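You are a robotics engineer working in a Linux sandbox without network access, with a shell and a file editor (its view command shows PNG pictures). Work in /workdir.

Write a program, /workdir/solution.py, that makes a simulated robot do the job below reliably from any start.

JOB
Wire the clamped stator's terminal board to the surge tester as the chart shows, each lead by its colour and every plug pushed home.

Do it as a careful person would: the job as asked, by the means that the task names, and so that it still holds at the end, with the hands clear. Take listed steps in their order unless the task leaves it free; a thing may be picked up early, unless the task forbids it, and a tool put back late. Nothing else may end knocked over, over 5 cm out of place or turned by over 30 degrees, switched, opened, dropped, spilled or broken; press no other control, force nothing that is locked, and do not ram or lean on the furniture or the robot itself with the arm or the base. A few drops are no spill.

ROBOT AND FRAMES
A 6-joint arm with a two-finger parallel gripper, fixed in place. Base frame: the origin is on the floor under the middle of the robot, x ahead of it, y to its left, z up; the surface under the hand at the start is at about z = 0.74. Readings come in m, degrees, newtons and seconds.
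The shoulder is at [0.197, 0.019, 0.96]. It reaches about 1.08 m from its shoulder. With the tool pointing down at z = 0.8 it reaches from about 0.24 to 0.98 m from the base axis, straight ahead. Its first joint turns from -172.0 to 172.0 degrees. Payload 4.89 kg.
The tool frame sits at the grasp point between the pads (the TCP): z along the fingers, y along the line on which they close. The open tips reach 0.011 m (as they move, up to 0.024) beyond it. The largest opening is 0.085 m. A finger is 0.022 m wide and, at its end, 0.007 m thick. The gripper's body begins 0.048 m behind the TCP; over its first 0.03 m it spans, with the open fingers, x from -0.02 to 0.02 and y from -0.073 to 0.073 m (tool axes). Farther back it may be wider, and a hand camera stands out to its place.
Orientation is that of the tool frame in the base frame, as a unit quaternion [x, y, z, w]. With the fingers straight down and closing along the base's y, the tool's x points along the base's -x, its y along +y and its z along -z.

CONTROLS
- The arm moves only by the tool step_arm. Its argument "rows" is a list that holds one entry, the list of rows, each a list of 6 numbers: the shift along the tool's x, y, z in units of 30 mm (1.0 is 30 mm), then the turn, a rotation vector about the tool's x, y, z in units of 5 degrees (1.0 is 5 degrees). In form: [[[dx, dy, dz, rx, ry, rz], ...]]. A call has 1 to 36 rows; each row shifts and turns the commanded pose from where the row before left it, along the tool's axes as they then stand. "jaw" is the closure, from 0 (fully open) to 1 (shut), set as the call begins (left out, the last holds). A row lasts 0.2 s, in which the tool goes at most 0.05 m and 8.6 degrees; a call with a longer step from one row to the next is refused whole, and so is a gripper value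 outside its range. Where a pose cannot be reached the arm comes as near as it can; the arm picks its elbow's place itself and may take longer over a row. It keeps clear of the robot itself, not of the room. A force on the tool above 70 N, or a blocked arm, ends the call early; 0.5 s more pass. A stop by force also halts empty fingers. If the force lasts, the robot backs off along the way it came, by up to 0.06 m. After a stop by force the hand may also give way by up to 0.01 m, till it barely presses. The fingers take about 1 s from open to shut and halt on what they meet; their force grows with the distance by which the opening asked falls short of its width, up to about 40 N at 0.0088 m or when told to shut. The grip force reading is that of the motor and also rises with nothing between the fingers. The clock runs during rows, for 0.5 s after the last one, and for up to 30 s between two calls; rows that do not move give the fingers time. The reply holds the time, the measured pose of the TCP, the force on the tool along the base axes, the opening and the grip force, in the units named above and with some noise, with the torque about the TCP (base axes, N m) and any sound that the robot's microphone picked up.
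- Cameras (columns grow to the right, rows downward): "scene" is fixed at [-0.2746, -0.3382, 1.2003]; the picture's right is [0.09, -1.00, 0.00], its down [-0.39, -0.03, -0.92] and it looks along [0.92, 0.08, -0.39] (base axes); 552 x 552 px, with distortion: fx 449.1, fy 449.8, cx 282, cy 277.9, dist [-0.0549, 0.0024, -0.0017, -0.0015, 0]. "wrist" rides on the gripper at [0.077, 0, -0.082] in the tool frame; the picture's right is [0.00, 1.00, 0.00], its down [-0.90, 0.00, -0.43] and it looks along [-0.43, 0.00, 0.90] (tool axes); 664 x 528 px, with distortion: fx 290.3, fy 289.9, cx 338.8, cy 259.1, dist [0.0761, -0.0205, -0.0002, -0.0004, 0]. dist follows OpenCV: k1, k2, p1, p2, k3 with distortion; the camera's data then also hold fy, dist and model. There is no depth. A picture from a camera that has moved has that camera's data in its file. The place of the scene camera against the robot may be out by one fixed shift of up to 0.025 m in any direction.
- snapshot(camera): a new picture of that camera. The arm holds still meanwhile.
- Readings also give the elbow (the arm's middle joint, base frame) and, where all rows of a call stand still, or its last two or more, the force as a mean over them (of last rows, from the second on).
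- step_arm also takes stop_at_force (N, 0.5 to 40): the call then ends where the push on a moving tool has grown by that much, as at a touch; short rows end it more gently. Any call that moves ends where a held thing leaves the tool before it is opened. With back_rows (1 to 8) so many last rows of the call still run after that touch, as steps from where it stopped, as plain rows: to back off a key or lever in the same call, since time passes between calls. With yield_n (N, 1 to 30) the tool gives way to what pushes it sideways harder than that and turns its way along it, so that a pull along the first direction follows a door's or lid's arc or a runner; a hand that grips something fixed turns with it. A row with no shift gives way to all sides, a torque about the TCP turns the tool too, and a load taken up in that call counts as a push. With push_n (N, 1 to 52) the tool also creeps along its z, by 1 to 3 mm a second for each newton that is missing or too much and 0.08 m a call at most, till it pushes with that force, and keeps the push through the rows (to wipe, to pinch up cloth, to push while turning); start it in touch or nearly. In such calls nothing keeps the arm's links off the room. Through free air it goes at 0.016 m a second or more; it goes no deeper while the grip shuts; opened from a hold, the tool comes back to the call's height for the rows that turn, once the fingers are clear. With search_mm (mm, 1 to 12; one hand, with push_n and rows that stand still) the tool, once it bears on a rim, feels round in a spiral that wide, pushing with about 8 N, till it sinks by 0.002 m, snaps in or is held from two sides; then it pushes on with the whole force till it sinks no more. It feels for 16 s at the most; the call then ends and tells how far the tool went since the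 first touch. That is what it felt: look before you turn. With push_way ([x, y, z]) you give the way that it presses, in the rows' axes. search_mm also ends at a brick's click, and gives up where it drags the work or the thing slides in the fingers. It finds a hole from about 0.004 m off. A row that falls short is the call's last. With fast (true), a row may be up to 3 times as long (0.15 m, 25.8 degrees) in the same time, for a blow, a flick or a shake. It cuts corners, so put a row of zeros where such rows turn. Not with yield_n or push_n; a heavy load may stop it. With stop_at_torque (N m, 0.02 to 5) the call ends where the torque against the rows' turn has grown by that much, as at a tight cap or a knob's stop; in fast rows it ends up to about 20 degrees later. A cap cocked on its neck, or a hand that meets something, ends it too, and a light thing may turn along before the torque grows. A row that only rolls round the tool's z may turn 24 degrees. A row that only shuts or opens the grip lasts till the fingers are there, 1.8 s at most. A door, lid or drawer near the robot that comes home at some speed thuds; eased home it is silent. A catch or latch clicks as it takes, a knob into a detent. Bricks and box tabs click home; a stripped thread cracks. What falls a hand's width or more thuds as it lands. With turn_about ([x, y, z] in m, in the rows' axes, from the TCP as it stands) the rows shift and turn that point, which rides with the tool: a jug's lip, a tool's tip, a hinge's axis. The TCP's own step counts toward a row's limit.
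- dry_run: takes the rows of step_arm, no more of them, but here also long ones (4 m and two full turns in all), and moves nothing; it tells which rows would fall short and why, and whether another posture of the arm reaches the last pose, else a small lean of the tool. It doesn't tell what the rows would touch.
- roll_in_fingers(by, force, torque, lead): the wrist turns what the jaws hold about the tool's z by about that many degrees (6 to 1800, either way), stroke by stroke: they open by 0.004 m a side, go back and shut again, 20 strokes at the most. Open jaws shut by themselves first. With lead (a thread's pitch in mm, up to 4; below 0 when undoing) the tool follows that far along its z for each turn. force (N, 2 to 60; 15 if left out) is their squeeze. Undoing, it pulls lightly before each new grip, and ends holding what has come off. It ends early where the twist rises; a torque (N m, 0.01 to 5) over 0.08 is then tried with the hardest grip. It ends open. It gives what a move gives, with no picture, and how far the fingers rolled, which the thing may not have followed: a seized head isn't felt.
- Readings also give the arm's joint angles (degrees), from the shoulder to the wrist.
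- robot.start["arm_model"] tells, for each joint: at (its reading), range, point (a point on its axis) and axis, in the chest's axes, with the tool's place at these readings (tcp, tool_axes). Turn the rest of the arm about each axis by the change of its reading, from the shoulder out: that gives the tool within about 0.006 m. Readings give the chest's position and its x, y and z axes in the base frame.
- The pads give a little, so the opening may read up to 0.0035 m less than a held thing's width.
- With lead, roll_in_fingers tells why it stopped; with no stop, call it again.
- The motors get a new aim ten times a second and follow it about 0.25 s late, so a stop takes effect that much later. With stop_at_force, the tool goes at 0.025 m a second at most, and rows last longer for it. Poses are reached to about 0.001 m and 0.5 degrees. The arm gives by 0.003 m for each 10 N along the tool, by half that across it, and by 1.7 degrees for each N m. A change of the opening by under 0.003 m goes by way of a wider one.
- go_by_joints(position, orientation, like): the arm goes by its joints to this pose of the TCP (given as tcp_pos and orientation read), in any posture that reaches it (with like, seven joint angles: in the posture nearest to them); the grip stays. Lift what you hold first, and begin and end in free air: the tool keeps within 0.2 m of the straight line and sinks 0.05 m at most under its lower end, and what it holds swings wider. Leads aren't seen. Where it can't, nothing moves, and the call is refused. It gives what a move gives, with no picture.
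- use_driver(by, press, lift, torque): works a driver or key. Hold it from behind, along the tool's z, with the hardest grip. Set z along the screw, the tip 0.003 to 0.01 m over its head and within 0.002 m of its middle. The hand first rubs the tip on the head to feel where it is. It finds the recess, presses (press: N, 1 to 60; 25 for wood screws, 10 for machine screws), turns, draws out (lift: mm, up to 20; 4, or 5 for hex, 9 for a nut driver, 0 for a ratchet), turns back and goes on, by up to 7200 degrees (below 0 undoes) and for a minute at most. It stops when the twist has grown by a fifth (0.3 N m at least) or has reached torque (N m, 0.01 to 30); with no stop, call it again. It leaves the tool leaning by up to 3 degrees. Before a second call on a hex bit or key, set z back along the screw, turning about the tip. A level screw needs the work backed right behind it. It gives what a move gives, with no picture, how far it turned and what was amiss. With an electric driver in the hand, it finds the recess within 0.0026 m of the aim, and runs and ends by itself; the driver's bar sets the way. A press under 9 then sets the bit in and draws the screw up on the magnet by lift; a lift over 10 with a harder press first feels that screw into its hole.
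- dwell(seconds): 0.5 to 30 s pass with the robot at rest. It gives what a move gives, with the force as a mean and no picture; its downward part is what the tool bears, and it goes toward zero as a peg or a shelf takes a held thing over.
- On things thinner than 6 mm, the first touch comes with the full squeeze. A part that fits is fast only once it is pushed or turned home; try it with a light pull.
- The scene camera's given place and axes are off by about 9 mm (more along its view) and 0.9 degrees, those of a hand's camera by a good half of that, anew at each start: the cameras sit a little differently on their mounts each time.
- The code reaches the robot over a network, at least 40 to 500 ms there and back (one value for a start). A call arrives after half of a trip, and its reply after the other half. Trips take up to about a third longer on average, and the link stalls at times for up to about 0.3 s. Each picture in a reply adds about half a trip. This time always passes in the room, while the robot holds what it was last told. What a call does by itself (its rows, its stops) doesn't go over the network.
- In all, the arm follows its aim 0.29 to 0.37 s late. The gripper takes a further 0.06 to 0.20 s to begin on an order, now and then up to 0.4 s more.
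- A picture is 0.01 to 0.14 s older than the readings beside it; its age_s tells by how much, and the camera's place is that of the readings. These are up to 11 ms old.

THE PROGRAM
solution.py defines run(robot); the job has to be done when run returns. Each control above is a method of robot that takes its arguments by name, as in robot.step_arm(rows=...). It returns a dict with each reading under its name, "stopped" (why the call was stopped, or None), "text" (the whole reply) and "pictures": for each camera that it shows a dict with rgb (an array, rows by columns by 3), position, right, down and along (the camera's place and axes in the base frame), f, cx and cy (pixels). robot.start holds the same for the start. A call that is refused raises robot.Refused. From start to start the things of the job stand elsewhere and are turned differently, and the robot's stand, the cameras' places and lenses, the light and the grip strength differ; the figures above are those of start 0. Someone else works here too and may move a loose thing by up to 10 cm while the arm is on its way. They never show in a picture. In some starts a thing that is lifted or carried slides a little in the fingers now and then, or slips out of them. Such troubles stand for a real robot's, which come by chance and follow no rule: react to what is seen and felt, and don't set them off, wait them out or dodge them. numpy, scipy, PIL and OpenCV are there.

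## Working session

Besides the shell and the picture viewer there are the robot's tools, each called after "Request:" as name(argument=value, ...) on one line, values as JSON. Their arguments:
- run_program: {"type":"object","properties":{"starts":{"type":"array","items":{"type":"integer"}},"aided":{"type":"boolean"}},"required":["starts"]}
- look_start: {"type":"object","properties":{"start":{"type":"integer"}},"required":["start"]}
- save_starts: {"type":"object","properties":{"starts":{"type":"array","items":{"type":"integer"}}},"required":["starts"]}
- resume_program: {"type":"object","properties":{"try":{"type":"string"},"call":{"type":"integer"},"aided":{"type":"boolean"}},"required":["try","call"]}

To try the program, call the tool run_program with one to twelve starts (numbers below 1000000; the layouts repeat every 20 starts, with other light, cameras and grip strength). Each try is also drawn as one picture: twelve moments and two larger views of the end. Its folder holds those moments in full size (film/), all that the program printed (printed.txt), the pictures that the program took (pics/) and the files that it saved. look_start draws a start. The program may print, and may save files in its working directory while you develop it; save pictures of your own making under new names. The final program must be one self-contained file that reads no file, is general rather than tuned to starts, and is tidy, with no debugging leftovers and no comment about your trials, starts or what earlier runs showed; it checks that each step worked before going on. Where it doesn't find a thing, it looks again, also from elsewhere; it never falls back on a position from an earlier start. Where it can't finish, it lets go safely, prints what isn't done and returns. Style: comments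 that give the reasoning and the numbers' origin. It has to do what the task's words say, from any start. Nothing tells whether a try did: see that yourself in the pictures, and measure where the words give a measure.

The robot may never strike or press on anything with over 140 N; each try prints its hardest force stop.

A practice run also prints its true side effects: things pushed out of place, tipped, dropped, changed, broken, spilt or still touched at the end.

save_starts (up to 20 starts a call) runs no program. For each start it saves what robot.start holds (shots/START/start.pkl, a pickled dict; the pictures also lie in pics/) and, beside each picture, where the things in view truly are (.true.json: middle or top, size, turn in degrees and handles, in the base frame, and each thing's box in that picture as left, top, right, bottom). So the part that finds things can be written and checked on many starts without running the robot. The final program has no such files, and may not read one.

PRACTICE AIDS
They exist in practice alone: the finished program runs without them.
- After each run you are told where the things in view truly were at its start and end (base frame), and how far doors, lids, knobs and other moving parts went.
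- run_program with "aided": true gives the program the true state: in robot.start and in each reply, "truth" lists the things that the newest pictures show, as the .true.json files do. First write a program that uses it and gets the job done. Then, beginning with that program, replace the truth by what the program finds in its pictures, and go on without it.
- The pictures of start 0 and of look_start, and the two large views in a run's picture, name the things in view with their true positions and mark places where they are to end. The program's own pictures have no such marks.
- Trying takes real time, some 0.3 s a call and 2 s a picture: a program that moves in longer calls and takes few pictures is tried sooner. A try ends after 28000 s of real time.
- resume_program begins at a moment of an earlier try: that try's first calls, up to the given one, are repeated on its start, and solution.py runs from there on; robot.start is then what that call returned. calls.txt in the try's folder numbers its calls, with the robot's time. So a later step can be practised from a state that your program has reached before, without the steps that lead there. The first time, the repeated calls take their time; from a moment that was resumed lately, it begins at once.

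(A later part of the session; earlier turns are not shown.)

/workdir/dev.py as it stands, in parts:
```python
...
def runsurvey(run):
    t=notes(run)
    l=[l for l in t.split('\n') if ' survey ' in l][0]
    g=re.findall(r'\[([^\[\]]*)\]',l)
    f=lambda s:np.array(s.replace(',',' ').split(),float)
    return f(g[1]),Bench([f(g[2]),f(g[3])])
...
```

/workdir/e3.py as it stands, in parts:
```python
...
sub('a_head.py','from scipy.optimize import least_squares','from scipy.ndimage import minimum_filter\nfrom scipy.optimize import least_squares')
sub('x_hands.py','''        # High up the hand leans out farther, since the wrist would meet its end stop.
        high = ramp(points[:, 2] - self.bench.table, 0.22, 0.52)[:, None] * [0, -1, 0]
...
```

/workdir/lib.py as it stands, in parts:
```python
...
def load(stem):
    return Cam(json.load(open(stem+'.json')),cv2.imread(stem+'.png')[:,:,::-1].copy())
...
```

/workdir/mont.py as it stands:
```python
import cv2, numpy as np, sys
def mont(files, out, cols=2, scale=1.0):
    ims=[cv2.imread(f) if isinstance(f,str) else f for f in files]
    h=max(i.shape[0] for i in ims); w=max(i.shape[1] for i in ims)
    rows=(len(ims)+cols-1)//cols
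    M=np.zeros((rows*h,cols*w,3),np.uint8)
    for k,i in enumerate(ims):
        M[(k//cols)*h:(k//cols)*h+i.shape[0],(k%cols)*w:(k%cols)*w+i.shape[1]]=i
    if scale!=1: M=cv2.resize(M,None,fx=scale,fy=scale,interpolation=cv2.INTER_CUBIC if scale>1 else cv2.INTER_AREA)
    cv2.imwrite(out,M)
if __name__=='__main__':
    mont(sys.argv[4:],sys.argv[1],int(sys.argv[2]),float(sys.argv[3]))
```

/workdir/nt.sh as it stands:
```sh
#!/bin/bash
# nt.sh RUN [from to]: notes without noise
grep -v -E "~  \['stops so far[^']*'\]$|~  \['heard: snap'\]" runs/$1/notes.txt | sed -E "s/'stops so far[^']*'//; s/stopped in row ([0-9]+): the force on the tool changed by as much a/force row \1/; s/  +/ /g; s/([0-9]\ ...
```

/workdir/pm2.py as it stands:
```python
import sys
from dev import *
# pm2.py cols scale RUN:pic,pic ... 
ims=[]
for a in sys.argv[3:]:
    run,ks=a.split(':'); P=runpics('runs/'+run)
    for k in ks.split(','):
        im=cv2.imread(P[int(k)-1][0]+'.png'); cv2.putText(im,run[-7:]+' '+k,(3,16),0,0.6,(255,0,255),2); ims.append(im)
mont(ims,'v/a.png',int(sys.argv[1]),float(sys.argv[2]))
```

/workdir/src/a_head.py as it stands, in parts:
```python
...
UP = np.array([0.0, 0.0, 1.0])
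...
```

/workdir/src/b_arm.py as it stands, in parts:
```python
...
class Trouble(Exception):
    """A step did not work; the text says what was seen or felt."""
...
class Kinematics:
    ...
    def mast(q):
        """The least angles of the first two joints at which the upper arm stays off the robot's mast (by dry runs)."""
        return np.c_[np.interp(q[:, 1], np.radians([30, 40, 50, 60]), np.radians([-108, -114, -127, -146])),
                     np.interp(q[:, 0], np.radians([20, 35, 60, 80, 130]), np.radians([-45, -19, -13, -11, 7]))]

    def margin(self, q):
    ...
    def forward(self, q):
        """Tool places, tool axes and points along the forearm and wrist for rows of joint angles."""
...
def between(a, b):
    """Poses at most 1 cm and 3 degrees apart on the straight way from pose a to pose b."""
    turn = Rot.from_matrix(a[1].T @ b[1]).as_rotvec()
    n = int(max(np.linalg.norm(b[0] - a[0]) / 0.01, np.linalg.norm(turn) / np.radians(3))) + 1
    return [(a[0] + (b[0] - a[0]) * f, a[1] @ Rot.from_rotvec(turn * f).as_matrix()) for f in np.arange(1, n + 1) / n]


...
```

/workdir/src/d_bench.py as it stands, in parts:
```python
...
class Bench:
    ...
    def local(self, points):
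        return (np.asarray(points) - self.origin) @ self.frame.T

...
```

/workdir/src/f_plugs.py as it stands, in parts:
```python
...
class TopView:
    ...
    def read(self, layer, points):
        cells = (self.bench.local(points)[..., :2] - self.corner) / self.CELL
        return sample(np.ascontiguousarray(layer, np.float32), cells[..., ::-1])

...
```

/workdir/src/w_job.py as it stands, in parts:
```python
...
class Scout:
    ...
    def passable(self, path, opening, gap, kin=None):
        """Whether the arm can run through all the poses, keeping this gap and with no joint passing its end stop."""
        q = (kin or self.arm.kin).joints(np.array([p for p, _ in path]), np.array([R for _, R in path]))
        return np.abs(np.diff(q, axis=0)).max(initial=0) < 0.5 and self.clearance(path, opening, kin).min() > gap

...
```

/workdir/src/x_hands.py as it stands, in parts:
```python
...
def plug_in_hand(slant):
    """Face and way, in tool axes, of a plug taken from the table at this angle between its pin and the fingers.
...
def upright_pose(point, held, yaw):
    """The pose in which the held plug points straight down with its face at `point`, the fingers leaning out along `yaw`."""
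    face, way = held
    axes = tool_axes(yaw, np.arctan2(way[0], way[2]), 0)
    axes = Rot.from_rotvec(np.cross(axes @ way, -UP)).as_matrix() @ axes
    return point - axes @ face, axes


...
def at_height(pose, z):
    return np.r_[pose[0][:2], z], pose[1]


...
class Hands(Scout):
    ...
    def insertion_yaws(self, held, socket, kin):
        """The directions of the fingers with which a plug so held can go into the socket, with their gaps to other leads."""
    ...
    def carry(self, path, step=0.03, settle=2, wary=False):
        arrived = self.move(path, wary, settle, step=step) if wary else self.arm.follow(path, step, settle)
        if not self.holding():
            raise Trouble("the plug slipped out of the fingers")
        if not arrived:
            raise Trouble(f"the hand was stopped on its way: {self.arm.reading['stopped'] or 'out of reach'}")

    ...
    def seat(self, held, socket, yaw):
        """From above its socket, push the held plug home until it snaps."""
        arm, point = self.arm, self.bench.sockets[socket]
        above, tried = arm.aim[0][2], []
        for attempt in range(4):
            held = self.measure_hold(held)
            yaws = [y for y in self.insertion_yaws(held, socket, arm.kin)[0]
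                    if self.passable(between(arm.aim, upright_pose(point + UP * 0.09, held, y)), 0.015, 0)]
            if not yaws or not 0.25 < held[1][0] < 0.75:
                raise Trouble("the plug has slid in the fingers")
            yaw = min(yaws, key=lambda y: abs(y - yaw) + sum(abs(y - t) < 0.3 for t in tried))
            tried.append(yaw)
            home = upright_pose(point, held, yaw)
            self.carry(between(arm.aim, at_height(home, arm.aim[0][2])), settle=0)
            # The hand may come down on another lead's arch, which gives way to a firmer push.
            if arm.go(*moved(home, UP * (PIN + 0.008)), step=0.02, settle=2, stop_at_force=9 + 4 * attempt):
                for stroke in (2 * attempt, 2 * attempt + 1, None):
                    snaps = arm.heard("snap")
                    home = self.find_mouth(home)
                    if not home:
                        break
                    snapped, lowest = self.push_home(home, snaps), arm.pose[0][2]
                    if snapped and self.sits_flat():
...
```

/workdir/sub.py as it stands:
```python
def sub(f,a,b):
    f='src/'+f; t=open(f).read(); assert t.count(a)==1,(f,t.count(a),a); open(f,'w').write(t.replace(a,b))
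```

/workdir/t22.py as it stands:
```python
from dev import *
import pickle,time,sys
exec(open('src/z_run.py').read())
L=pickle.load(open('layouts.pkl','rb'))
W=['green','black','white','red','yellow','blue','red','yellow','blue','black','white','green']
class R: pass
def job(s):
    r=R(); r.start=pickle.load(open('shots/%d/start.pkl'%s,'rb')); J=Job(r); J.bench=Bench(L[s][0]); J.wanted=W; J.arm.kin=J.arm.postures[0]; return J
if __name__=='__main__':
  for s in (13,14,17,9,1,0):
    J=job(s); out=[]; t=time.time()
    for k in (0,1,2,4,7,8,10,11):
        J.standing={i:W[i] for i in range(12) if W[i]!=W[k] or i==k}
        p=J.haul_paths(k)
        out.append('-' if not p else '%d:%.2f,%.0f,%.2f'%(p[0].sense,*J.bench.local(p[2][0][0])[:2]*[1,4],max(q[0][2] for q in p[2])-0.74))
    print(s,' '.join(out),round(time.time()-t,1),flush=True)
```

Request:
run_program(starts=[18,0], aided=true)

```text
start 18: the program ran to its end; ended at 18 s after 81 calls; force stops 0; side effects: none; picture: runs/018_start18/film.png
truly, at the start (base frame, m): red test lead middle [0.721, 0.154, 0.744]; red plug middle [0.768, 0.021, 0.747], turned -165.0 degrees; red plug middle [0.712, 0.013, 0.748], turned -178.0 degrees; yellow test lead middle [0.344, -0.256, 0.754]; yellow plug middle [0.418, -0.369, 0.747], turned 36.0 degrees; blue test lead middle [0.697, 0.058, 0.743]; blue plug middle [0.772, -0.061, 0.747], turned -157.0 degrees; blue plug middle [0.737, -0.076, 0.747], turned -157.0 degrees; black test lead middle [0.184, -0.436, 0.743]; black plug middle [0.276, -0.542, 0.747], turned -147.0 degrees; black plug middle [0.244, -0.563, 0.747], turned -147.0 degrees; white test lead middle [0.777, 0.179, 0.744]; white plug middle [0.887, 0.097, 0.747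], turned -136.0 degrees; white plug middle [0.866, 0.068, 0.747], turned -138.0 degrees; green test lead middle [0.235, -0.29, 0.743]; green plug middle [0.294, -0.418, 0.747], turned -162.0 degrees
truly, at the end (base frame, m): red test lead middle [0.721, 0.154, 0.744]; red plug middle [0.768, 0.021, 0.747], turned -165.0 degrees; red plug middle [0.712, 0.013, 0.748], turned -178.0 degrees; yellow test lead middle [0.344, -0.256, 0.754]; yellow plug middle [0.418, -0.369, 0.747], turned 36.0 degrees; yellow plug middle [0.387, -0.389, 0.747], turned 19.0 degrees; blue test lead middle [0.697, 0.058, 0.743]; blue plug middle [0.772, -0.061, 0.747], turned -157.0 degrees; blue plug middle [0.737, -0.076, 0.747], turned -157.0 degrees; black test lead middle [0.184, -0.436, 0.743]; black plug middle [0.276, -0.542, 0.747], turned -147.0 degrees; black plug middle [0.244, -0.563, 0.747], turned -147.0 degrees; white test lead middle [0.777, 0.179, 0.744]; white plug middle [0.887, 0.097, 0.747], turned -136.0 degrees; white plug middle [0.866, 0.068, 0.747], turned -138.0 degrees; green test lead middle [0.235, -0.29, 0.743]
 -60 (array([-93.,   0.,  60.]), 18, True)
0 60 0 -110 (array([-93.,   0.,  60.]), 18, True)
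0 80 -55 -60 (array([-107.,    0.,   80.]), 23, True)
0 80 -55 -110 (array([-107.,    0.,   80.]), 23, True)
0 80 0 -60 (array([-107.,    0.,   80.]), 23, True)
0 80 0 -110 (array([-107.,    0.,   80.]), 23, True)
0 100 -55 -60 (array([-116.,    0.,  100.]), 26, True)
0 100 -55 -110 (array([-116.,    0.,  100.]), 26, True)
0 100 0 -60 (array([-116.,    0.,  100.]), 26, True)
0 100 0 -110 (array([-116.,    0.,  100.]), 26, True)
0 120 -55 -60 (array([-116.,    0.,  120.]), 26, True)
0 120 -55 -110 (array([-116.,    0.,  120.]), 26, True)
0 120 0 -60 (array([-116.,    0.,  120.]), 26, True)
0 120 0 -110 (array([-116.,    0.,  120.]), 26, True)
15 60 -55 -60 (array([-113.,   15.,   60.]), 25, True)
15 60 -55 -110 (array([-113.,   15.,   60.]), 25, True)
15 60 0 -60 (array([-113.,   15.,   60.]), 25, True)
15 60 0 -110 (array([-113.,   15.,   60.]), 25, True)
15 80 -55 -60 (array([-113.,   15.,   80.]), 25, True)
15 80 -55 -110 (array([-113.,   15.,   80.]), 25, True)
15 80 0 -60 (array([-113.,   15.,   80.]), 25, True)
15 80 0 -110 (array([-113.,   15.,   80.]), 25, True)
15 100 -55 -60 (array([-113.,   15.,  100.]), 25, True)
15 100 -55 -110 (array([-113.,   15.,  100.]), 25, True)
15 100 0 -60 (array([-113.,   15.,  100.]), 25, True)
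15 100 0 -110 (array([-113.,   15.,  100.]), 25, True)
15 120 -55 -60 (array([-116.,   15.,  120.]), 26, True)
15 120 -55 -110 (array([-116.,   15.,  120.]), 26, True)
15 120 0 -60 (array([-116.,   15.,  120.]), 26, True)
15 120 0 -110 (array([-116.,   15.,  120.]), 26, True)
30 60 -55 -60 (array([-113.,   30.,   60.]), 25, True)
30 60 -55 -110 (array([-113.,   30.,   60.]), 25, True)
30 60 0 -60 (array([-113.,   30.,   60.]), 25, True)
30 60 0 -110 (array([-113.,   30.,   60.]), 25, True)
30 80 -55 -60 (array([-113.,   30.,   80.]), 25, True)
30 80 -55 -110 (array([-113.,   30.,   80.]), 25, True)
30 80 0 -60 (array([-113.,   30.,   80.]), 25, True)
30 80 0 -110 (array([-113.,   30.,   80.]), 25, True)
30 100 -55 -60 (array([-113.,   30.,  100.]), 25, True)
30 100 -55 -110 (array([-113.,   30.,  100.]), 25, True)
30 100 0 -60 (array([-113.,   30.,  100.]), 25, True)
30 100 0 -110 (array([-113.,   30.,  100.]), 25, True)
30 120 -55 -60 (array([-113.,   30.,  120.]), 25, True)
30 120 -55 -110 (array([-90.,  30., 120.]), 17, True)
30 120 0 -60 (array([-113.,   30.,  120.]), 25, True)
30 120 0 -110 (array([-113.,   30.,  120.]), 25, True)

start 0: the program ran to its end; ended at 23 s after 81 calls; force stops 0; side effects: none; picture: runs/018_start0/film.png
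truly, at the start (base frame, m): red test lead middle [0.843, -0.057, 0.743]; red plug middle [0.945, -0.153, 0.747], turned -141.0 degrees; red plug middle [0.915, -0.177, 0.747], turned -141.0 degrees; yellow test lead middle [0.428, -0.403, 0.743]; yellow plug middle [0.515, -0.515, 0.747], turned -155.0 degrees; yellow plug middle [0.48, -0.531, 0.747], turned -155.0 degrees; blue test lead middle [0.74, 0.011, 0.743]; blue plug middle [0.798, -0.117, 0.747], turned -164.0 degrees; black test lead middle [0.409, -0.512, 0.745]; black plug middle [0.493, -0.624, 0.747], turned -154.0 degrees; black plug middle [0.458, -0.641, 0.747], turned -154.0 degrees; white test lead middle [0.833, 0.153, 0.743]; white plug middle [0.9, 0.03, 0.747], turned -159.0 degrees; white plug middle [0.864, 0.016, 0.747], turned -159.0 degrees; green test lead middle [0.258, -0.487, 0.743]; green plug middle [0.394, -0.523, 0.747], turned -113.0 degrees
truly, at the end (base frame, m): red test lead middle [0.843, -0.057, 0.743]; red plug middle [0.945, -0.153, 0.747], turned -141.0 degrees; red plug middle [0.915, -0.177, 0.747], turned -141.0 degrees; yellow test lead middle [0.428, -0.403, 0.743]; yellow plug middle [0.515, -0.515, 0.747], turned -155.0 degrees; yellow plug middle [0.48, -0.531, 0.747], turned -155.0 degrees; blue test lead middle [0.74, 0.011, 0.743]; blue plug middle [0.798, -0.117, 0.747], turned -164.0 degrees; blue plug middle [0.761, -0.128, 0.747], turned -164.0 degrees; black test lead middle [0.409, -0.512, 0.745]; black plug middle [0.493, -0.624, 0.747], turned -154.0 degrees; black plug middle [0.458, -0.641, 0.747], turned -154.0 degrees; white test lead middle [0.833, 0.153, 0.743]; white plug middle [0.9, 0.03, 0.747], turned -159.0 degrees; white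 plug middle [0.864, 0.016, 0.747], turned -159.0 degrees; green test lead middle [0.258, -0.487, 0.743]
 -60 (array([-96.,   0.,  60.]), 19, True)
0 60 0 -110 (array([-96.,   0.,  60.]), 19, True)
0 80 -55 -60 (array([-107.,    0.,   80.]), 23, True)
0 80 -55 -110 (array([-107.,    0.,   80.]), 23, True)
0 80 0 -60 (array([-107.,    0.,   80.]), 23, True)
0 80 0 -110 (array([-107.,    0.,   80.]), 23, True)
0 100 -55 -60 (array([-116.,    0.,  100.]), 26, True)
0 100 -55 -110 (array([-116.,    0.,  100.]), 26, True)
0 100 0 -60 (array([-116.,    0.,  100.]), 26, True)
0 100 0 -110 (array([-116.,    0.,  100.]), 26, True)
0 120 -55 -60 (array([-116.,    0.,  120.]), 26, True)
0 120 -55 -110 (array([-116.,    0.,  120.]), 26, True)
0 120 0 -60 (array([-116.,    0.,  120.]), 26, True)
0 120 0 -110 (array([-116.,    0.,  120.]), 26, True)
15 60 -55 -60 (array([-113.,   15.,   60.]), 25, True)
15 60 -55 -110 (array([-113.,   15.,   60.]), 25, True)
15 60 0 -60 (array([-113.,   15.,   60.]), 25, True)
15 60 0 -110 (array([-113.,   15.,   60.]), 25, True)
15 80 -55 -60 (array([-113.,   15.,   80.]), 25, True)
15 80 -55 -110 (array([-113.,   15.,   80.]), 25, True)
15 80 0 -60 (array([-113.,   15.,   80.]), 25, True)
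15 80 0 -110 (array([-110.,   15.,   80.]), 24, True)
15 100 -55 -60 (array([-113.,   15.,  100.]), 25, True)
15 100 -55 -110 (array([-113.,   15.,  100.]), 25, True)
15 100 0 -60 (array([-113.,   15.,  100.]), 25, True)
15 100 0 -110 (array([-113.,   15.,  100.]), 25, True)
15 120 -55 -60 (array([-116.,   15.,  120.]), 26, True)
15 120 -55 -110 (array([-116.,   15.,  120.]), 26, True)
15 120 0 -60 (array([-116.,   15.,  120.]), 26, True)
15 120 0 -110 (array([-116.,   15.,  120.]), 26, True)
30 60 -55 -60 (array([-113.,   30.,   60.]), 25, True)
30 60 -55 -110 (array([-113.,   30.,   60.]), 25, True)
30 60 0 -60 (array([-113.,   30.,   60.]), 25, True)
30 60 0 -110 (array([-113.,   30.,   60.]), 25, True)
30 80 -55 -60 (array([-113.,   30.,   80.]), 25, True)
30 80 -55 -110 (array([-113.,   30.,   80.]), 25, True)
30 80 0 -60 (array([-113.,   30.,   80.]), 25, True)
30 80 0 -110 (array([-113.,   30.,   80.]), 25, True)
30 100 -55 -60 (array([-113.,   30.,  100.]), 25, True)
30 100 -55 -110 (array([-113.,   30.,  100.]), 25, True)
30 100 0 -60 (array([-113.,   30.,  100.]), 25, True)
30 100 0 -110 (array([-113.,   30.,  100.]), 25, True)
30 120 -55 -60 (array([-113.,   30.,  120.]), 25, True)
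30 120 -55 -110 (array([-90.,  30., 120.]), 17, True)
30 120 0 -60 (array([-113.,   30.,  120.]), 25, True)
30 120 0 -110 (array([-113.,   30.,  120.]), 25, True)
```

```bash
cd /workdir && cat > t41.py <<'EOF'
from t22 import *
for s in (18,0):
    res=pickle.load(open('runs/018_start%d/res.pkl'%s,'rb')); K=job(s).arm.kin; seen={}
    for qs,k in res:
        d=np.degrees(qs[-1]).round(); seen.setdefault((d[1],d[2]),[]).append(None if not k else int(np.degrees(qs[k[0]][0])) if k[0]>6 else -k[0])
    for key,v in seen.items():
        L_=K.forward(np.radians([[np.median([x for x in v if x]),*key,0,-90,0]]))[2][0]
        print(key,v,L_[0].round(2),L_[1].round(2))
EOF
python3 t41.py
```

```text
(np.float64(-30.0), np.float64(60.0)) [None, -116, None, None] [0.11 0.1  1.5 ] [0.07 0.01 1.67]
(np.float64(-30.0), np.float64(80.0)) [-92, -92, -92, -92] [0.06 0.06 1.45] [ 0.06 -0.09  1.58]
(np.float64(-30.0), np.float64(100.0)) [-101, -101, -101, -101] [0.07 0.03 1.39] [ 0.03 -0.15  1.46]
(np.float64(-30.0), np.float64(120.0)) [-113, -113, -113, -113] [0.07 0.02 1.33] [-0.01 -0.17  1.33]
(np.float64(-15.0), np.float64(60.0)) [-104, -104, -104, -104] [ 0.05 -0.03  1.51] [ 0.02 -0.16  1.65]
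(np.float64(-15.0), np.float64(80.0)) [-86, -86, -86, -86] [ 0.06 -0.07  1.45] [ 0.08 -0.24  1.54]
(np.float64(-15.0), np.float64(100.0)) [-107, -107, -107, -107] [ 0.03 -0.08  1.39] [-0.02 -0.27  1.4 ]
(np.float64(-15.0), np.float64(120.0)) [-107, -107, -107, -107] [ 0.04 -0.08  1.32] [-0.02 -0.26  1.27]
(np.float64(0.0), np.float64(60.0)) [-92, -92, -92, -92] [ 0.05 -0.17  1.48] [ 0.05 -0.34  1.58]
(np.float64(0.0), np.float64(80.0)) [-107, -107, -107, -107] [ 0.   -0.18  1.42] [-0.05 -0.37  1.45]
(np.float64(0.0), np.float64(100.0)) [-116, -116, -116, -116] [-0.02 -0.17  1.35] [-0.11 -0.35  1.32]
(np.float64(0.0), np.float64(120.0)) [-116, -116, -116, -116] [-0.01 -0.15  1.29] [-0.09 -0.31  1.19]
(np.float64(15.0), np.float64(60.0)) [-113, -113, -113, -113] [-0.06 -0.28  1.42] [-0.13 -0.45  1.47]
(np.float64(15.0), np.float64(80.0)) [-113, -113, -113, -113] [-0.06 -0.28  1.35] [-0.14 -0.46  1.34]
(np.float64(15.0), np.float64(100.0)) [-113, -113, -113, -113] [-0.05 -0.26  1.29] [-0.12 -0.43  1.2 ]
(np.float64(15.0), np.float64(120.0)) [-116, -116, -116, -116] [-0.05 -0.22  1.23] [-0.11 -0.35  1.09]
(np.float64(30.0), np.float64(60.0)) [-113, -113, -113, -113] [-0.1  -0.38  1.33] [-0.18 -0.56  1.33]
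(np.float64(30.0), np.float64(80.0)) [-113, -113, -113, -113] [-0.1  -0.37  1.26] [-0.17 -0.53  1.19]
(np.float64(30.0), np.float64(100.0)) [-113, -113, -113, -113] [-0.08 -0.33  1.2 ] [-0.14 -0.47  1.08]
(np.float64(30.0), np.float64(120.0)) [-113, -89, -113, -113] [-0.06 -0.29  1.16] [-0.1  -0.38  0.99]
(np.float64(-30.0), np.float64(60.0)) [None, -119, None, None] [0.12 0.1  1.5 ] [0.07 0.01 1.67]
(np.float64(-30.0), np.float64(80.0)) [-98, -98, -98, -98] [0.07 0.06 1.45] [ 0.05 -0.09  1.58]
(np.float64(-30.0), np.float64(100.0)) [-98, -98, -95, -98] [0.06 0.03 1.4 ] [ 0.04 -0.15  1.46]
(np.float64(-30.0), np.float64(120.0)) [-113, -113, -113, -113] [0.07 0.02 1.33] [-0.01 -0.17  1.33]
(np.float64(-15.0), np.float64(60.0)) [-104, -104, -104, -104] [ 0.05 -0.03  1.51] [ 0.02 -0.16  1.65]
(np.float64(-15.0), np.float64(80.0)) [-89, -89, -89, -89] [ 0.06 -0.07  1.45] [ 0.06 -0.25  1.54]
(np.float64(-15.0), np.float64(100.0)) [-107, -107, -107, -107] [ 0.04 -0.08  1.39] [-0.02 -0.27  1.4 ]
(np.float64(-15.0), np.float64(120.0)) [-107, -107, -107, -107] [ 0.04 -0.08  1.32] [-0.02 -0.26  1.27]
(np.float64(0.0), np.float64(60.0)) [-95, -95, -95, -95] [ 0.05 -0.17  1.48] [ 0.03 -0.34  1.58]
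(np.float64(0.0), np.float64(80.0)) [-107, -107, -107, -107] [ 0.   -0.18  1.42] [-0.05 -0.37  1.45]
(np.float64(0.0), np.float64(100.0)) [-116, -116, -116, -116] [-0.02 -0.17  1.35] [-0.11 -0.35  1.32]
(np.float64(0.0), np.float64(120.0)) [-116, -116, -116, -116] [-0.01 -0.15  1.29] [-0.09 -0.31  1.19]
(np.float64(15.0), np.float64(60.0)) [-113, -113, -113, -113] [-0.06 -0.28  1.42] [-0.13 -0.45  1.47]
(np.float64(15.0), np.float64(80.0)) [-113, -113, -113, -110] [-0.06 -0.28  1.35] [-0.14 -0.46  1.34]
(np.float64(15.0), np.float64(100.0)) [-113, -113, -113, -113] [-0.05 -0.26  1.29] [-0.12 -0.43  1.2 ]
(np.float64(15.0), np.float64(120.0)) [-116, -116, -116, -116] [-0.05 -0.22  1.23] [-0.11 -0.35  1.09]
(np.float64(30.0), np.float64(60.0)) [-113, -113, -113, -113] [-0.1  -0.38  1.33] [-0.18 -0.56  1.33]
(np.float64(30.0), np.float64(80.0)) [-113, -113, -113, -113] [-0.1  -0.37  1.26] [-0.17 -0.53  1.19]
(np.float64(30.0), np.float64(100.0)) [-113, -113, -113, -113] [-0.08 -0.33  1.2 ] [-0.14 -0.47  1.08]
(np.float64(30.0), np.float64(120.0)) [-113, -89, -113, -113] [-0.06 -0.29  1.16] [-0.1  -0.38  0.99]
```

```bash
cd /workdir && cat > e5.py <<'EOF'
from sub import sub
sub('b_arm.py','''        """The least angles of the first two joints at which the upper arm stays off the robot's mast (by dry runs)."""
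        return np.c_[np.interp(q[:, 1], np.radians([30, 40, 50, 60]), np.radians([-108, -114, -127, -146])),
                     np.interp(q[:, 0], np.radians([20, 35, 60, 80, 130]), np.radians([-45, -19, -13, -11, 7]))]
''','''        """The least angles of the first two joints at which the arm stays off the robot's mast and head (by dry runs)."""
        upper = np.interp(q[:, 1], np.radians([30, 40, 50, 60]), np.radians([-108, -114, -127, -146]))
        fore = np.interp(q[:, 1] + q[:, 2], np.radians([68, 85, 100, 110]), np.radians([-80, -100, -108, -146]))
        elbow = np.interp(q[:, 0], np.radians([20, 35, 60, 80, 130]), np.radians([-45, -19, -13, -11, 7]))
        return np.c_[np.maximum(upper, fore), elbow]
''')
sub('x_hands.py','''            yaws = [y for y in self.insertion_yaws(held, socket, arm.kin)[0]
                    if self.passable(between(arm.aim, upright_pose(point + UP * 0.09, held, y)), 0.015, 0)]
            if not yaws or not 0.25 < held[1][0] < 0.75:
                raise Trouble("the plug has slid in the fingers")
            yaw = min(yaws, key=lambda y: abs(y - yaw) + sum(abs(y - t) < 0.3 for t in tried))
            tried.append(yaw)
            home = upright_pose(point, held, yaw)
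            self.carry(between(arm.aim, at_height(home, arm.aim[0][2])), settle=0)
''','''            yaws = sorted(self.insertion_yaws(held, socket, arm.kin)[0], key=lambda y: abs(y - yaw) + sum(abs(y - t) < 0.3 for t in tried))
            # The hand keeps its height while it turns, unless the wrist's end stop is in the way up there.
            ways = [(y, between(arm.aim, at_height(upright_pose(point, held, y), z))) for y in yaws for z in (arm.aim[0][2], point[2] + 0.12)]
            yaw, path = next((way for way in ways if self.passable(way[1], 0.015, 0)), (yaw, None))
            if not path or not 0.25 < held[1][0] < 0.75:
                raise Trouble("the plug has slid in the fingers")
            tried.append(yaw)
            home = upright_pose(point, held, yaw)
            self.carry(path, settle=0)
''')
EOF
python3 e5.py; python3 - <<'EOF'
exec(open('/workdir/dev.py').read())
for sl in (30,45):
    print(upright_pose(np.zeros(3),plug_in_hand(np.radians(sl)),0)[0])
EOF
for s in 54 40 56 53; do echo "=== $s"; ./nt.sh 017_start$s | grep -B9 -A1 "trouble" | grep -v -E "near|  ~" | cut -c1-150; done
```

```text
[-0.015   0.      0.0345]
[-0.0182  0.      0.0322]
=== 54
[162 p36 t659.3] home [ 0.2 -0.3 0.554] [ 0.52 -2.47 20.49] 1
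[164 p36 t662.1] flat 0.0 [ 2.34 -0.61 0.14]
[170 p37 t677.8] seen yel 1.00 2.0, yel 1.00 4.4, gre 1.00 13.4, gre 1.00 14.9, bla 1.00 10.5, bla 1.00 7.1, []
[172 p38 t686.0] == yellow 7 connect 2 0
[172 p38 t686.0] == yellow 7 move_plug 2 0
[172 p38 t686.0] move [ 0.031 -0.202 0.007] [ 0.12 -0.27 0.007] 7.392 -0.016 -1 0 0.261 0.26 True
[178 p39 t705.6] grip 0.014 [ 0.11 0.1 -0.03]
[179 p39 t712.8] ~ stopped in row 10: the force on the tool changed by as much []
[179 p39 t712.8] trouble the hand was stopped on its way: force row 10s was asked; the commanded pose now lies on the row's line, as far along as the 
[180 p39 t713.9] ~ force row 3 []
=== 40
[161 p35 t537.8] grip 0.014 [0.13 0.09 0.22]
[165 p35 t554.2] lean 30.0 10.0 [0.257 0.605 0.638]
[166 p35 t555.7] grip 0.015 [0.11 0.11 0.34]
[167 p36 t555.7] caged -8.1
[169 p36 t559.9] lean 30.0 10.0 [-0.782 -0.369 -0.461]
[170 p36 t561.2] grip 0.015 [ 0.02 0.02 -0.08]
[171 p37 t561.2] caged -7.6
[175 p39 t571.7] held [ 0.000 -0. 0.030] [ 0.496 -0. 0.868] -4.010 -0.4 0.1
[176 p39 t597.3] trouble the plug has slid in the fingers
[181 p40 t607.6] seen yel 1.00 6.3, yel 1.00 2.7, gre 1.00 14.0, gre 0.94 15.0, bla 1.00 3.2, bla 1.00 5.6, []
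--
[304 p65 t992.8] in [0. 0. 0.] [ 1.217 -0.778 5.725] [-2.19 -0.24 4.56]
[305 p65 t995.9] home [-0.9 -0.2 -0.874] [-1.19 -0.43 14.28] 1
[306 p65 t997.4] flat 0.1 [-0.65 -0.34 -2.65]
[312 p66 t1014.8] seen gre 1.00 0.3, []
[312 p66 t1014.8] == green 0 connect 1 0
[312 p66 t1014.8] plan -1 30.0 -10.0 [-0.036 -0.296 0.007]
[318 p67 t1034.0] grip 0.015 [-0.14 -0.04 0.22]
[319 p67 t1037.1] ~ stopped in row 2: the held thing left the tool; the commande []
[319 p67 t1037.1] trouble the plug slipped out of the fingers
[324 p68 t1047.0] seen gre 1.00 0.6, []
=== 56
[15 p7 t33.5] survey 48 0.094 [ 0.003 -0.000 0.001 0.000 0.001 0.004] [array([ 0.504, -0.330, 0.780, -0.785]), array([ 0.372, -0.461, 0.780, -0.785])]
[23 p11 t66.8] seen yel 1.00 5.2, yel 0.91 11.0, gre 1.00 12.9, gre 1.00 7.1, bla 1.00 16.3, bla 1.00 15.2, []
[23 p11 t66.8] == yellow 7 connect 2 0
[23 p11 t66.8] plan -1 30.0 -50.0 [ 0.056 -0.214 0.007]
[28 p12 t87.4] grip 0.014 [-0.79 -1.88 6.38]
[28 p12 t87.4] lift [ 0.06 -0.36 0.007] True
[29 p12 t109.6] ~ ['out of reach, approached as far as the arm can: row 18 (row 18: the ar']
[30 p12 t130.2] trouble the hand was stopped on its way: out of reach
[31 p12 t132.7] ~ stopped in row 10: the force on the tool changed by as much []
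--
[180 p41 t620.2] home [-0.7 -0.3 -0.786] [ 0.83 0.46 21.13] 1
[182 p41 t622.9] flat 0.1 [ 1.29 -0.15 0.87]
[188 p42 t639.6] seen red 1.00 5.3, red 1.00 3.0, blu 0.97 2.2, blu 0.97 4.6, whi 1.00 4.6, whi 1.00 4.2, []
[190 p43 t647.7] == blue 5 connect 2 0
[190 p43 t647.7] == blue 5 move_plug 2 0
[190 p43 t647.7] move [0.176 0.202 0.007] [0.09 0.24 0.007] -14.533 -0.016 1 3.141 0.261 0 False
[197 p44 t673.7] grip 0.014 [0. 0.17 0.07]
[198 p44 t683.9] ~ stopped in row 15: the force on the tool changed by as much []
[198 p44 t683.9] trouble the hand was stopped on its way: force row 15s was asked; the commanded pose now lies on the row's line, as far along as the 
[199 p44 t684.9] ~ force row 2 []
--
[333 p59 t1106.9] rake 6 [ 0.19 -0.1 -0.03]
[337 p59 t1130.8] in [0. 0. 0.] [ 0.1 -0.2 6.702] [ 2.33 -0.04 2.66]
[338 p59 t1133.5] home [-0.4 -0.4 1.402] [-0.3 4.77 19.19] 1
[340 p59 t1136.2] flat 1.5 [-1.1 -0.22 -3.15]
[341 p59 t1138.5] ~ ['heard: pop']
[341 p59 t1138.5] rake 7 [-0.24 0.1 -0.03]
[344 p59 t1150.7] in [0. 0. 0.] [ 0.3 -0.3 7.902] [-1.82 0.81 2.76]
[345 p59 t1153.4] home [ 0.2 -0.4 1.602] [-2.01 3.8 18.83] 0
[346 p59 t1155.1] home [ 0.3 -0.7 1.502] [-2.43 5.59 24.34] 0
[350 p59 t1194.2] trouble the plug did not go into its socket
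[357 p60 t1211.4] seen red 1.00 5.3, red 1.00 3.0, blu 1.00 1.6, whi 1.00 4.6, whi 1.00 4.2, []
=== 53
[9 p4 t23.1] survey 45 0.129 [-0.000 0.001 -0.004 -0.006 0.001 0.002] [array([ 0.441, 0.273, 0.780, -0.003]), array([ 0.440, 0.087, 0.780, -0.003])]
[17 p8 t55.5] seen red 1.00 3.4, red 1.00 3.0, blu 1.00 2.1, blu 0.97 4.6, whi 0.94 4.5, whi 0.91 4.2, []
[19 p9 t67.4] == blue 5 connect 2 0
[19 p9 t67.4] == blue 5 move_plug 2 0
[19 p9 t67.4] move [0.164 0.206 0.007] [0.03 0.24 0.007] -32.399 -0.016 1 0 0.0 -0.26 True
[27 p10 t103.3] grip 0.014 [-0.02 0.18 0.28]
[28 p10 t111.6] ~ stopped in row 12: the force on the tool changed by as much []
[28 p10 t111.6] trouble the hand was stopped on its way: force row 12s was asked; the commanded pose now lies on the row's line, as far along as the t
[29 p10 t112.9] ~ force row 2 []
--
[282 p58 t933.7] home [-0.1 0.2 -1.888] [-5.91 -3.42 15.34] 1
[284 p58 t936.8] flat -0.1 [ 2.88 -2.03 -0.08]
[294 p61 t971.1] seen blu 0.85 -1.3, ['bla', 'bla', 'bla']
[296 p62 t982.1] == blue 8 move_plug 1 0
[296 p62 t982.1] == blue 8 draw_cable 1 0
[296 p62 t982.1] == blue 8 connect 1 0
[296 p62 t982.1] == blue blue haul 1 0
[296 p62 t982.1] haul blue -1 [0.005 0.27 0.022] 0.0
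[301 p62 t1014.8] ~ force row 7 []
[301 p62 t1014.8] trouble the fingers did not get down beside the plug
[305 p63 t1029.2] seen yel 1.00 2.1, yel 0.97 4.6, blu 1.00 -1.7, ['bla']
--
[432 p82 t1501.0] flat 0.0 [-0.06 0.39 -2.49]
[438 p83 t1518.3] seen yel 1.00 -0.1, gre 0.97 2.8, gre 0.97 5.1, bla 1.00 4.6, bla 1.00 4.2, []
[440 p84 t1529.0] == yellow 4 connect 1 0
[440 p84 t1529.0] == yellow 4 move_plug 1 0
[440 p84 t1529.0] move [ 0.083 -0.238 0.007] [ 0.09 -0.36 0.007] -2.818 -0.016 -1 0 0.0 0 True
[445 p85 t1547.3] grip 0.014 [ 0.01 0.05 -0.04]
[449 p85 t1562.1] lean 35.0 -10.0 [1.460 1.635 1.298]
[450 p85 t1563.7] grip 0.000 [-0.02 0.12 0.1 ]
[450 p85 t1563.7] trouble the fingers closed to 0.1 mm, not on what they were meant for alone
[455 p86 t1578.6] seen yel 1.00 1.1, gre 1.00 11.7, gre 1.00 14.0, bla 1.00 4.6, bla 1.00 4.2, []
```

```bash
cd /workdir && cat > lg.py <<'EOF'
from dev import *
run,a,b_=sys.argv[1],int(sys.argv[2]),int(sys.argv[3])
M,b=runsurvey('runs/'+run)
for l in open('runs/'+run+'/log.jsonl'):
    r=json.loads(l)
    if a<=r['call']<=b_:
        if r['name']=='snapshot': print(r['call'],'pic',r['pic']); continue
        R=Rot.from_quat(r['orientation']).as_matrix()
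        print(r['call'],r['time_s'],r.get('nrows'),np.round(b.local(r['tcp_pos']),3),'z',np.round(b.frame@R[:,2],2),'F',np.round(b.frame@r['wrist_force'],1),'w',r['width'],{k:round(v,2) if isinstance(v,float) else v for k,v in r['kw'].items()},(r['stopped'] or '')[:40],r.get('heard',''))
EOF
python3 lg.py 017_start54 177 182; python3 lg.py 017_start56 196 200;python3 lg.py 017_start53 26 30;  python3 pm2.py 3 0.66 017_start54:38,40 017_start56:43,45 017_start53:9,11
```

```text
177 704.2 7 [ 0.025 -0.208  0.03 ] z [ 0.29  0.21 -0.93] F [-0.1  0.5 -0.4] w 0.0243 {'stop_at_force': 7}  
178 705.6 1 [ 0.025 -0.208  0.03 ] z [ 0.29  0.22 -0.93] F [-0.7 -0.9  0. ] w 0.0147 {'jaw': 1.0}  
179 712.8 10 [ 0.114 -0.27   0.045] z [ 0.26 -0.01 -0.97] F [ 0.4 -0.2  1.8] w 0.0147 {'stop_at_force': 5} stopped in row 10: the force on the tool 
180 713.9 7 [ 0.114 -0.27   0.044] z [ 0.26 -0.01 -0.97] F [-0.8  0.   1.3] w 0.0147 {'stop_at_force': 3} stopped in row 3: the force on the tool  
181 715.4 1 [ 0.114 -0.27   0.044] z [ 0.26 -0.01 -0.97] F [-0.3  0.6  0.4] w 0.0234 {'jaw': 0.72}  
182 717.1 4 [ 0.114 -0.27   0.095] z [ 0.26 -0.01 -0.97] F [ 0.3  0.1 -0.2] w 0.0234 {}  
196 672.2 7 [0.182 0.201 0.029] z [-0.26  0.02 -0.97] F [ 0.5  0.1 -0.1] w 0.0244 {'stop_at_force': 7}  
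197 673.7 1 [0.182 0.201 0.029] z [-0.26  0.02 -0.97] F [ 0.  -0.4 -0.9] w 0.0148 {'jaw': 1.0}  
198 683.9 15 [0.096 0.238 0.043] z [-0.25  0.07 -0.97] F [0.5 0.1 1.9] w 0.0148 {'stop_at_force': 5} stopped in row 15: the force on the tool 
199 684.9 6 [0.096 0.238 0.043] z [-0.25  0.07 -0.97] F [0.4 0.2 1.6] w 0.0148 {'stop_at_force': 3} stopped in row 2: the force on the tool  
200 686.2 1 [0.096 0.238 0.043] z [-0.25  0.07 -0.97] F [0.1 0.  0.6] w 0.0242 {'jaw': 0.72}  
26 101.7 6 [0.164 0.213 0.028] z [ 0.07 -0.25 -0.97] F [ 0.3 -0.1  0. ] w 0.0244 {'stop_at_force': 7}  
27 103.3 1 [0.164 0.213 0.028] z [ 0.07 -0.25 -0.97] F [-0.7  0.5 -0.1] w 0.0149 {'jaw': 1.0}  
28 111.6 12 [0.029 0.241 0.044] z [ 0.  0. -1.] F [-0.4 -0.3  1.8] w 0.0149 {'stop_at_force': 5} stopped in row 12: the force on the tool 
29 112.9 7 [0.029 0.241 0.044] z [ 0.  0. -1.] F [-0.1 -0.1  1.1] w 0.0149 {'stop_at_force': 3} stopped in row 2: the force on the tool  
30 114.2 1 [0.029 0.241 0.044] z [ 0.  0. -1.] F [-0.4  0.3 -0.4] w 0.0236 {'jaw': 0.72}  
```

View /workdir/v/a.png

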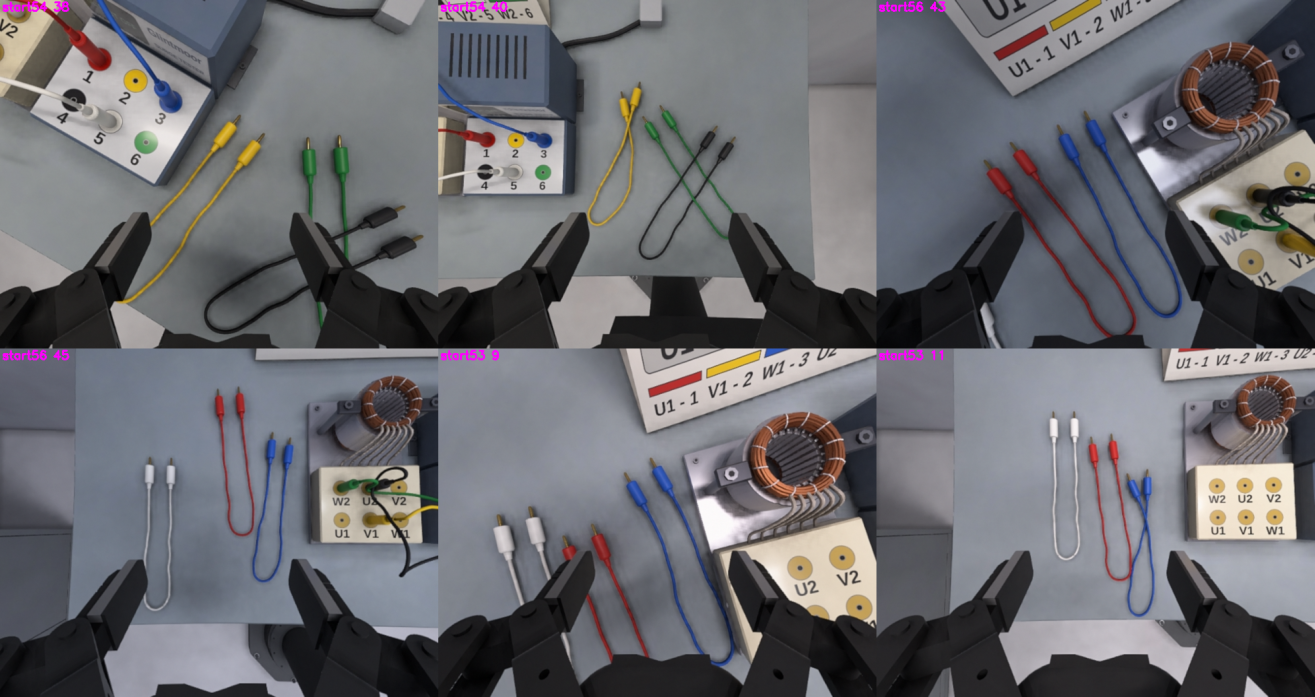

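```bash
cd /workdir && for s in 57 58 49 30 24; do echo "=== $s"; ./nt.sh 017_start$s | grep -v -E "near|  ~|seen" | grep -B5 "trouble" | cut -c1-130; done; python3 pm2.py 3 0.66 017_start40:34,36,37,66,67,68
```

```text
=== 57
[284 p58 t890.2] lean 30.0 -50.0 [-1.076 1.275 0.644 ]
[285 p58 t892.3] grip 0.015 [0.43 0.2 0.23]
[286 p59 t892.3] caged -5.2
[288 p59 t896.2] lean 30.0 -50.0 [ 0.031 -0.932 0.044 ]
[289 p59 t897.5] grip 0.012 [ 0.1 -0.6 1.91]
[289 p59 t897.5] trouble the fingers closed to 12.1 mm, not on what they were meant for alone
--
[311 p64 t950.1] caged 0.8
[315 p66 t975.1] held [0.003 0. 0.036] [ 0.499 -0. 0.866] -2.291 0.9 0.2
[317 p66 t981.7] ~ force row 8 []
[322 p68 t989.6] held [0.003 0.000 0.036] [ 0.499 -0. 0.866] -1.718 0.6 0.8
[323 p68 t992.1] ~ ['out of reach, approached as far as the arm can: row 4 (row 4: joint 4 ']
[324 p68 t1014.1] trouble the hand was stopped on its way: out of reach
=== 58
[108 p21 t316.7] flat 0.0 [-0.26 -0.42 -3.36]
[114 p22 t333.4] == white 10 connect 1 0
[114 p22 t333.4] plan -1 45.0 50.0 [-0.054 0.282 0.007]
[120 p23 t352.4] grip 0.014 [-1.04 1.08 3.29]
[124 p25 t378.9] held [0.008 0. 0.036] [0.704 0. 0.709] 4.010 -0.4 0.1
[125 p25 t402.4] trouble the plug has slid in the fingers
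--
[227 p41 t736.7] lean 35.0 10.0 [ 0.946 -0.551 0.884]
[228 p41 t738.2] grip 0.014 [-0.04 -0.05 0.03]
[229 p42 t738.2] caged -1.1
[229 p42 t738.2] lift [ 0.15 -0.3 0.007] True
[230 p42 t760.9] ~ ['out of reach, approached as far as the arm can: row 18 (row 18: the ar']
[231 p42 t782.9] trouble the hand was stopped on its way: out of reach
--
[239 p44 t804.3] == yellow 7 connect 2 1
[239 p44 t804.3] plan -1 30.0 10.0 [ 0.075 -0.278 0.006]
[245 p45 t826.1] grip 0.014 [-0.29 0.06 -0.01]
[245 p45 t826.1] lift [ 0.15 -0.3 0.007] True
[246 p45 t852.0] ~ ['out of reach, approached as far as the arm can: row 21 (row 21: the ar']
[247 p45 t876.0] trouble the hand was stopped on its way: out of reach
--
[346 p63 t1253.2] == yellow 4 move_plug 1 0
[346 p63 t1253.2] move [-0.069 -0.225 0.007] [-0.03 -0.33 0.007] 28.582 -0.016 -1 0 0.261 0 True
[352 p64 t1272.5] grip 0.014 [0.09 0.01 0.13]
[356 p64 t1286.1] lean 30.0 -10.0 [0.262 1.601 0.734]
[357 p64 t1287.9] grip 0.004 [ 0.21 -0.7 1.54]
[357 p64 t1287.9] trouble the fingers closed to 4.1 mm, not on what they were meant for alone
--
[364 p66 t1309.6] == yellow 4 move_plug 1 1
[364 p66 t1309.6] move [-0.048 -0.286 0.007] [ 0. -0.36 0.007] 19.948 -0.016 -1 0 0.261 0 True
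[369 p67 t1327.5] grip 0.014 [ 0.18 -0.15 0.2 ]
[373 p67 t1340.0] lean 30.0 -10.0 [0.040 0.327 0.034]
[374 p67 t1341.5] grip 0.0 [ 0.06 -0.15 -0.03]
[374 p67 t1341.5] trouble the fingers closed to 0.0 mm, not on what they were meant for alone
--
[397 p72 t1405.3] move [-0.127 -0.285 0.007] [ 0.03 -0.33 0.007] 48.367 -0.016 -1 0 0.261 0 True
[402 p73 t1421.3] grip 0.014 [ 0.04 -0.06 0.03]
[404 p73 t1432.3] ~ force row 5 []
[406 p73 t1437.2] lean 35.0 -10.0 [0.237 0.706 0.184]
[407 p73 t1438.5] grip 0.003 [ 0. 0.23 -0.07]
[407 p73 t1438.5] trouble the fingers closed to 3.7 mm, not on what they were meant for alone
--
[421 p76 t1486.4] grip 0.003 [-0.23 -0.25 -0.28]
[429 p78 t1508.9] == yellow 4 connect 1 5
[429 p78 t1508.9] plan -1 45.0 -10.0 [-0.072 -0.307 0.007]
[435 p79 t1529.0] grip 0.014 [ 0.19 -0.02 0.5 ]
[440 p81 t1556.1] held [ 0.009 -0. 0.034] [0.706 0. 0.708] 8.021 -1.0 -0.1
[442 p81 t1580.4] trouble the plug has slid in the fingers
=== 49
[9 p4 t21.2] survey 46 0.206 [-0.000 -0.004 -0.006 0.004 0.006 0.009] [array([ 0.539, -0.153, 0.781 , -0.781]), array([ 0.408, -0.
[19 p9 t59.3] == blue 5 connect 2 0
[19 p9 t59.3] == blue 5 move_plug 2 0
[19 p9 t59.3] move [0.104 0.202 0.007] [0.06 0.27 0.007] 7.980 -0.016 -1 0 0.785 0 True
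[23 p10 t73.1] ~ force row 4 []
[23 p10 t73.1] trouble the fingers did not get down beside the plug
--
[81 p20 t234.2] == blue 5 connect 2 1
[81 p20 t234.2] plan -1 30.0 50.0 [0.125 0.238 0.007]
[86 p21 t249.3] grip 0.014 [ 0.29 -0.08 0.31]
[86 p21 t249.3] lift [0.12 0.3 0.007] True
[87 p21 t255.0] ~ stopped in row 4: the held thing left the tool; the commande ['heard: thud']
[87 p21 t255.0] trouble the plug slipped out of the fingers
--
[126 p28 t362.5] flat -0.1 [-1.96 0.42 -3.16]
[132 p29 t378.5] == blue 8 connect 1 0
[132 p29 t378.5] plan -1 45.0 50.0 [0.057 0.251 0.007]
[138 p30 t399.1] grip 0.014 [0. 0.05 0.31]
[142 p32 t431.9] held [ 0.010 -0. 0.034] [0.704 0. 0.709] 22.918 -1.8 0.4
[143 p32 t461.7] trouble the plug has slid in the fingers
--
[237 p48 t776.5] lean 30.0 10.0 [ 0.688 -0.416 0.715]
[238 p48 t777.8] grip 0.014 [0.01 0.18 0.12]
[239 p49 t777.8] caged 0.4
[239 p49 t777.8] lift [ 0.15 -0.3 0.007] True
[240 p49 t800.1] ~ ['out of reach, approached as far as the arm can: row 18 (row 18: the ar']
[241 p49 t820.6] trouble the hand was stopped on its way: out of reach
--
[270 p55 t911.7] flat 0.1 [-1.98 3.42 -2.67]
[278 p57 t937.4] == yellow 4 connect 1 0
[278 p57 t937.4] == yellow 4 move_plug 1 0
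[278 p57 t937.4] move [ 0.100 -0.209 0.007] [ 0.09 -0.3 0.007] -28.084 0.016 1 3.141 0.261 -0.26 False
[286 p58 t989.1] grip 0.000 [-0.15 -0.05 0.03]
[286 p58 t989.1] trouble the fingers closed to 0.2 mm, not on what they were meant for alone
[292 p60 t1005.0] == yellow 4 connect 1 1
[292 p60 t1005.0] == yellow 4 move_plug 1 1
[292 p60 t1005.0] move [ 0.100 -0.209 0.007] [ 0.12 -0.27 0.007] 39.215 0.016 1 0 -0.261 0.26 False
[298 p61 t1046.4] grip 0.000 [-0.02 -0.08 -0.1 ]
[298 p61 t1046.4] trouble the fingers closed to 0.3 mm, not on what they were meant for alone
--
[424 p75 t1439.5] home [0.4 0.1 4.317] [-0.54 -0.93 29.25] 0
[425 p75 t1442.2] rake 7 [-0.1 0.18 -0.27]
[428 p75 t1450.6] ~ force row 8 []
[428 p75 t1450.6] in [0. 0. 0.] [ 0. -0.1 9.817] [0.2 0.2 0.5]
[429 p75 t1453.9] home [-0.1 0.3 4.017] [-0.96 -0.52 31.68] 0
[433 p75 t1488.4] trouble the plug did not go into its socket
=== 30
[208 p41 t612.5] lean 40.0 -10.0 [-0.511 0.596 -0.567]
[209 p41 t613.9] grip 0.015 [-0.2 0.01 0.34]
[210 p42 t613.9] caged -7.3
[212 p42 t617.7] lean 40.0 -10.0 [-0.453 0.792 -0.467]
[213 p42 t619.0] grip 0.006 [-0.28 -0.01 1.89]
[213 p42 t619.0] trouble the fingers closed to 6.7 mm, not on what they were meant for alone
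--
[310 p62 t909.2] flat 0.1 [ 0.22 3.06 -2.05]
[316 p63 t924.9] == black 1 connect 1 0
[316 p63 t924.9] plan -1 35.0 -10.0 [ 0.019 -0.342 0.007]
[322 p64 t943.4] grip 0.014 [-0.08 0.13 0.19]
[327 p66 t974.6] held [0.007 0. 0.038] [0.576 0. 0.817] 24.637 -0.7 0.4
[328 p66 t1001.9] trouble the plug has slid in the fingers
=== 24
[163 p34 t541.3] ~ force row 3 []
[165 p34 t545.9] lean 30.0 -10.0 [ 0.180 -0.949 -0.797]
[166 p34 t547.3] grip 0.015 [-0.18 -0.06 0.58]
[167 p35 t547.3] caged -1.1
[171 p37 t556.9] held [ 0.004 -0. 0.036] [ 0.498 -0. 0.867 ] 8.021 -6.0 0.6
[172 p37 t577.0] trouble the plug has slid in the fingers
--
[231 p49 t757.3] == yellow 7 connect 1 1
[231 p49 t757.3] == yellow 7 move_plug 1 1
[231 p49 t757.3] move [ 0.025 -0.252 0.007] [ 0.06 -0.3 0.007] 7.132 0.016 -1 0 0.261 0 False
[237 p50 t775.1] grip 0.004 [-0.08 -0.11 0.24]
[238 p50 t777.2] ~ stopped in row 3: the held thing left the tool; the commande []
[238 p50 t777.2] trouble the plug slipped out of the fingers
```

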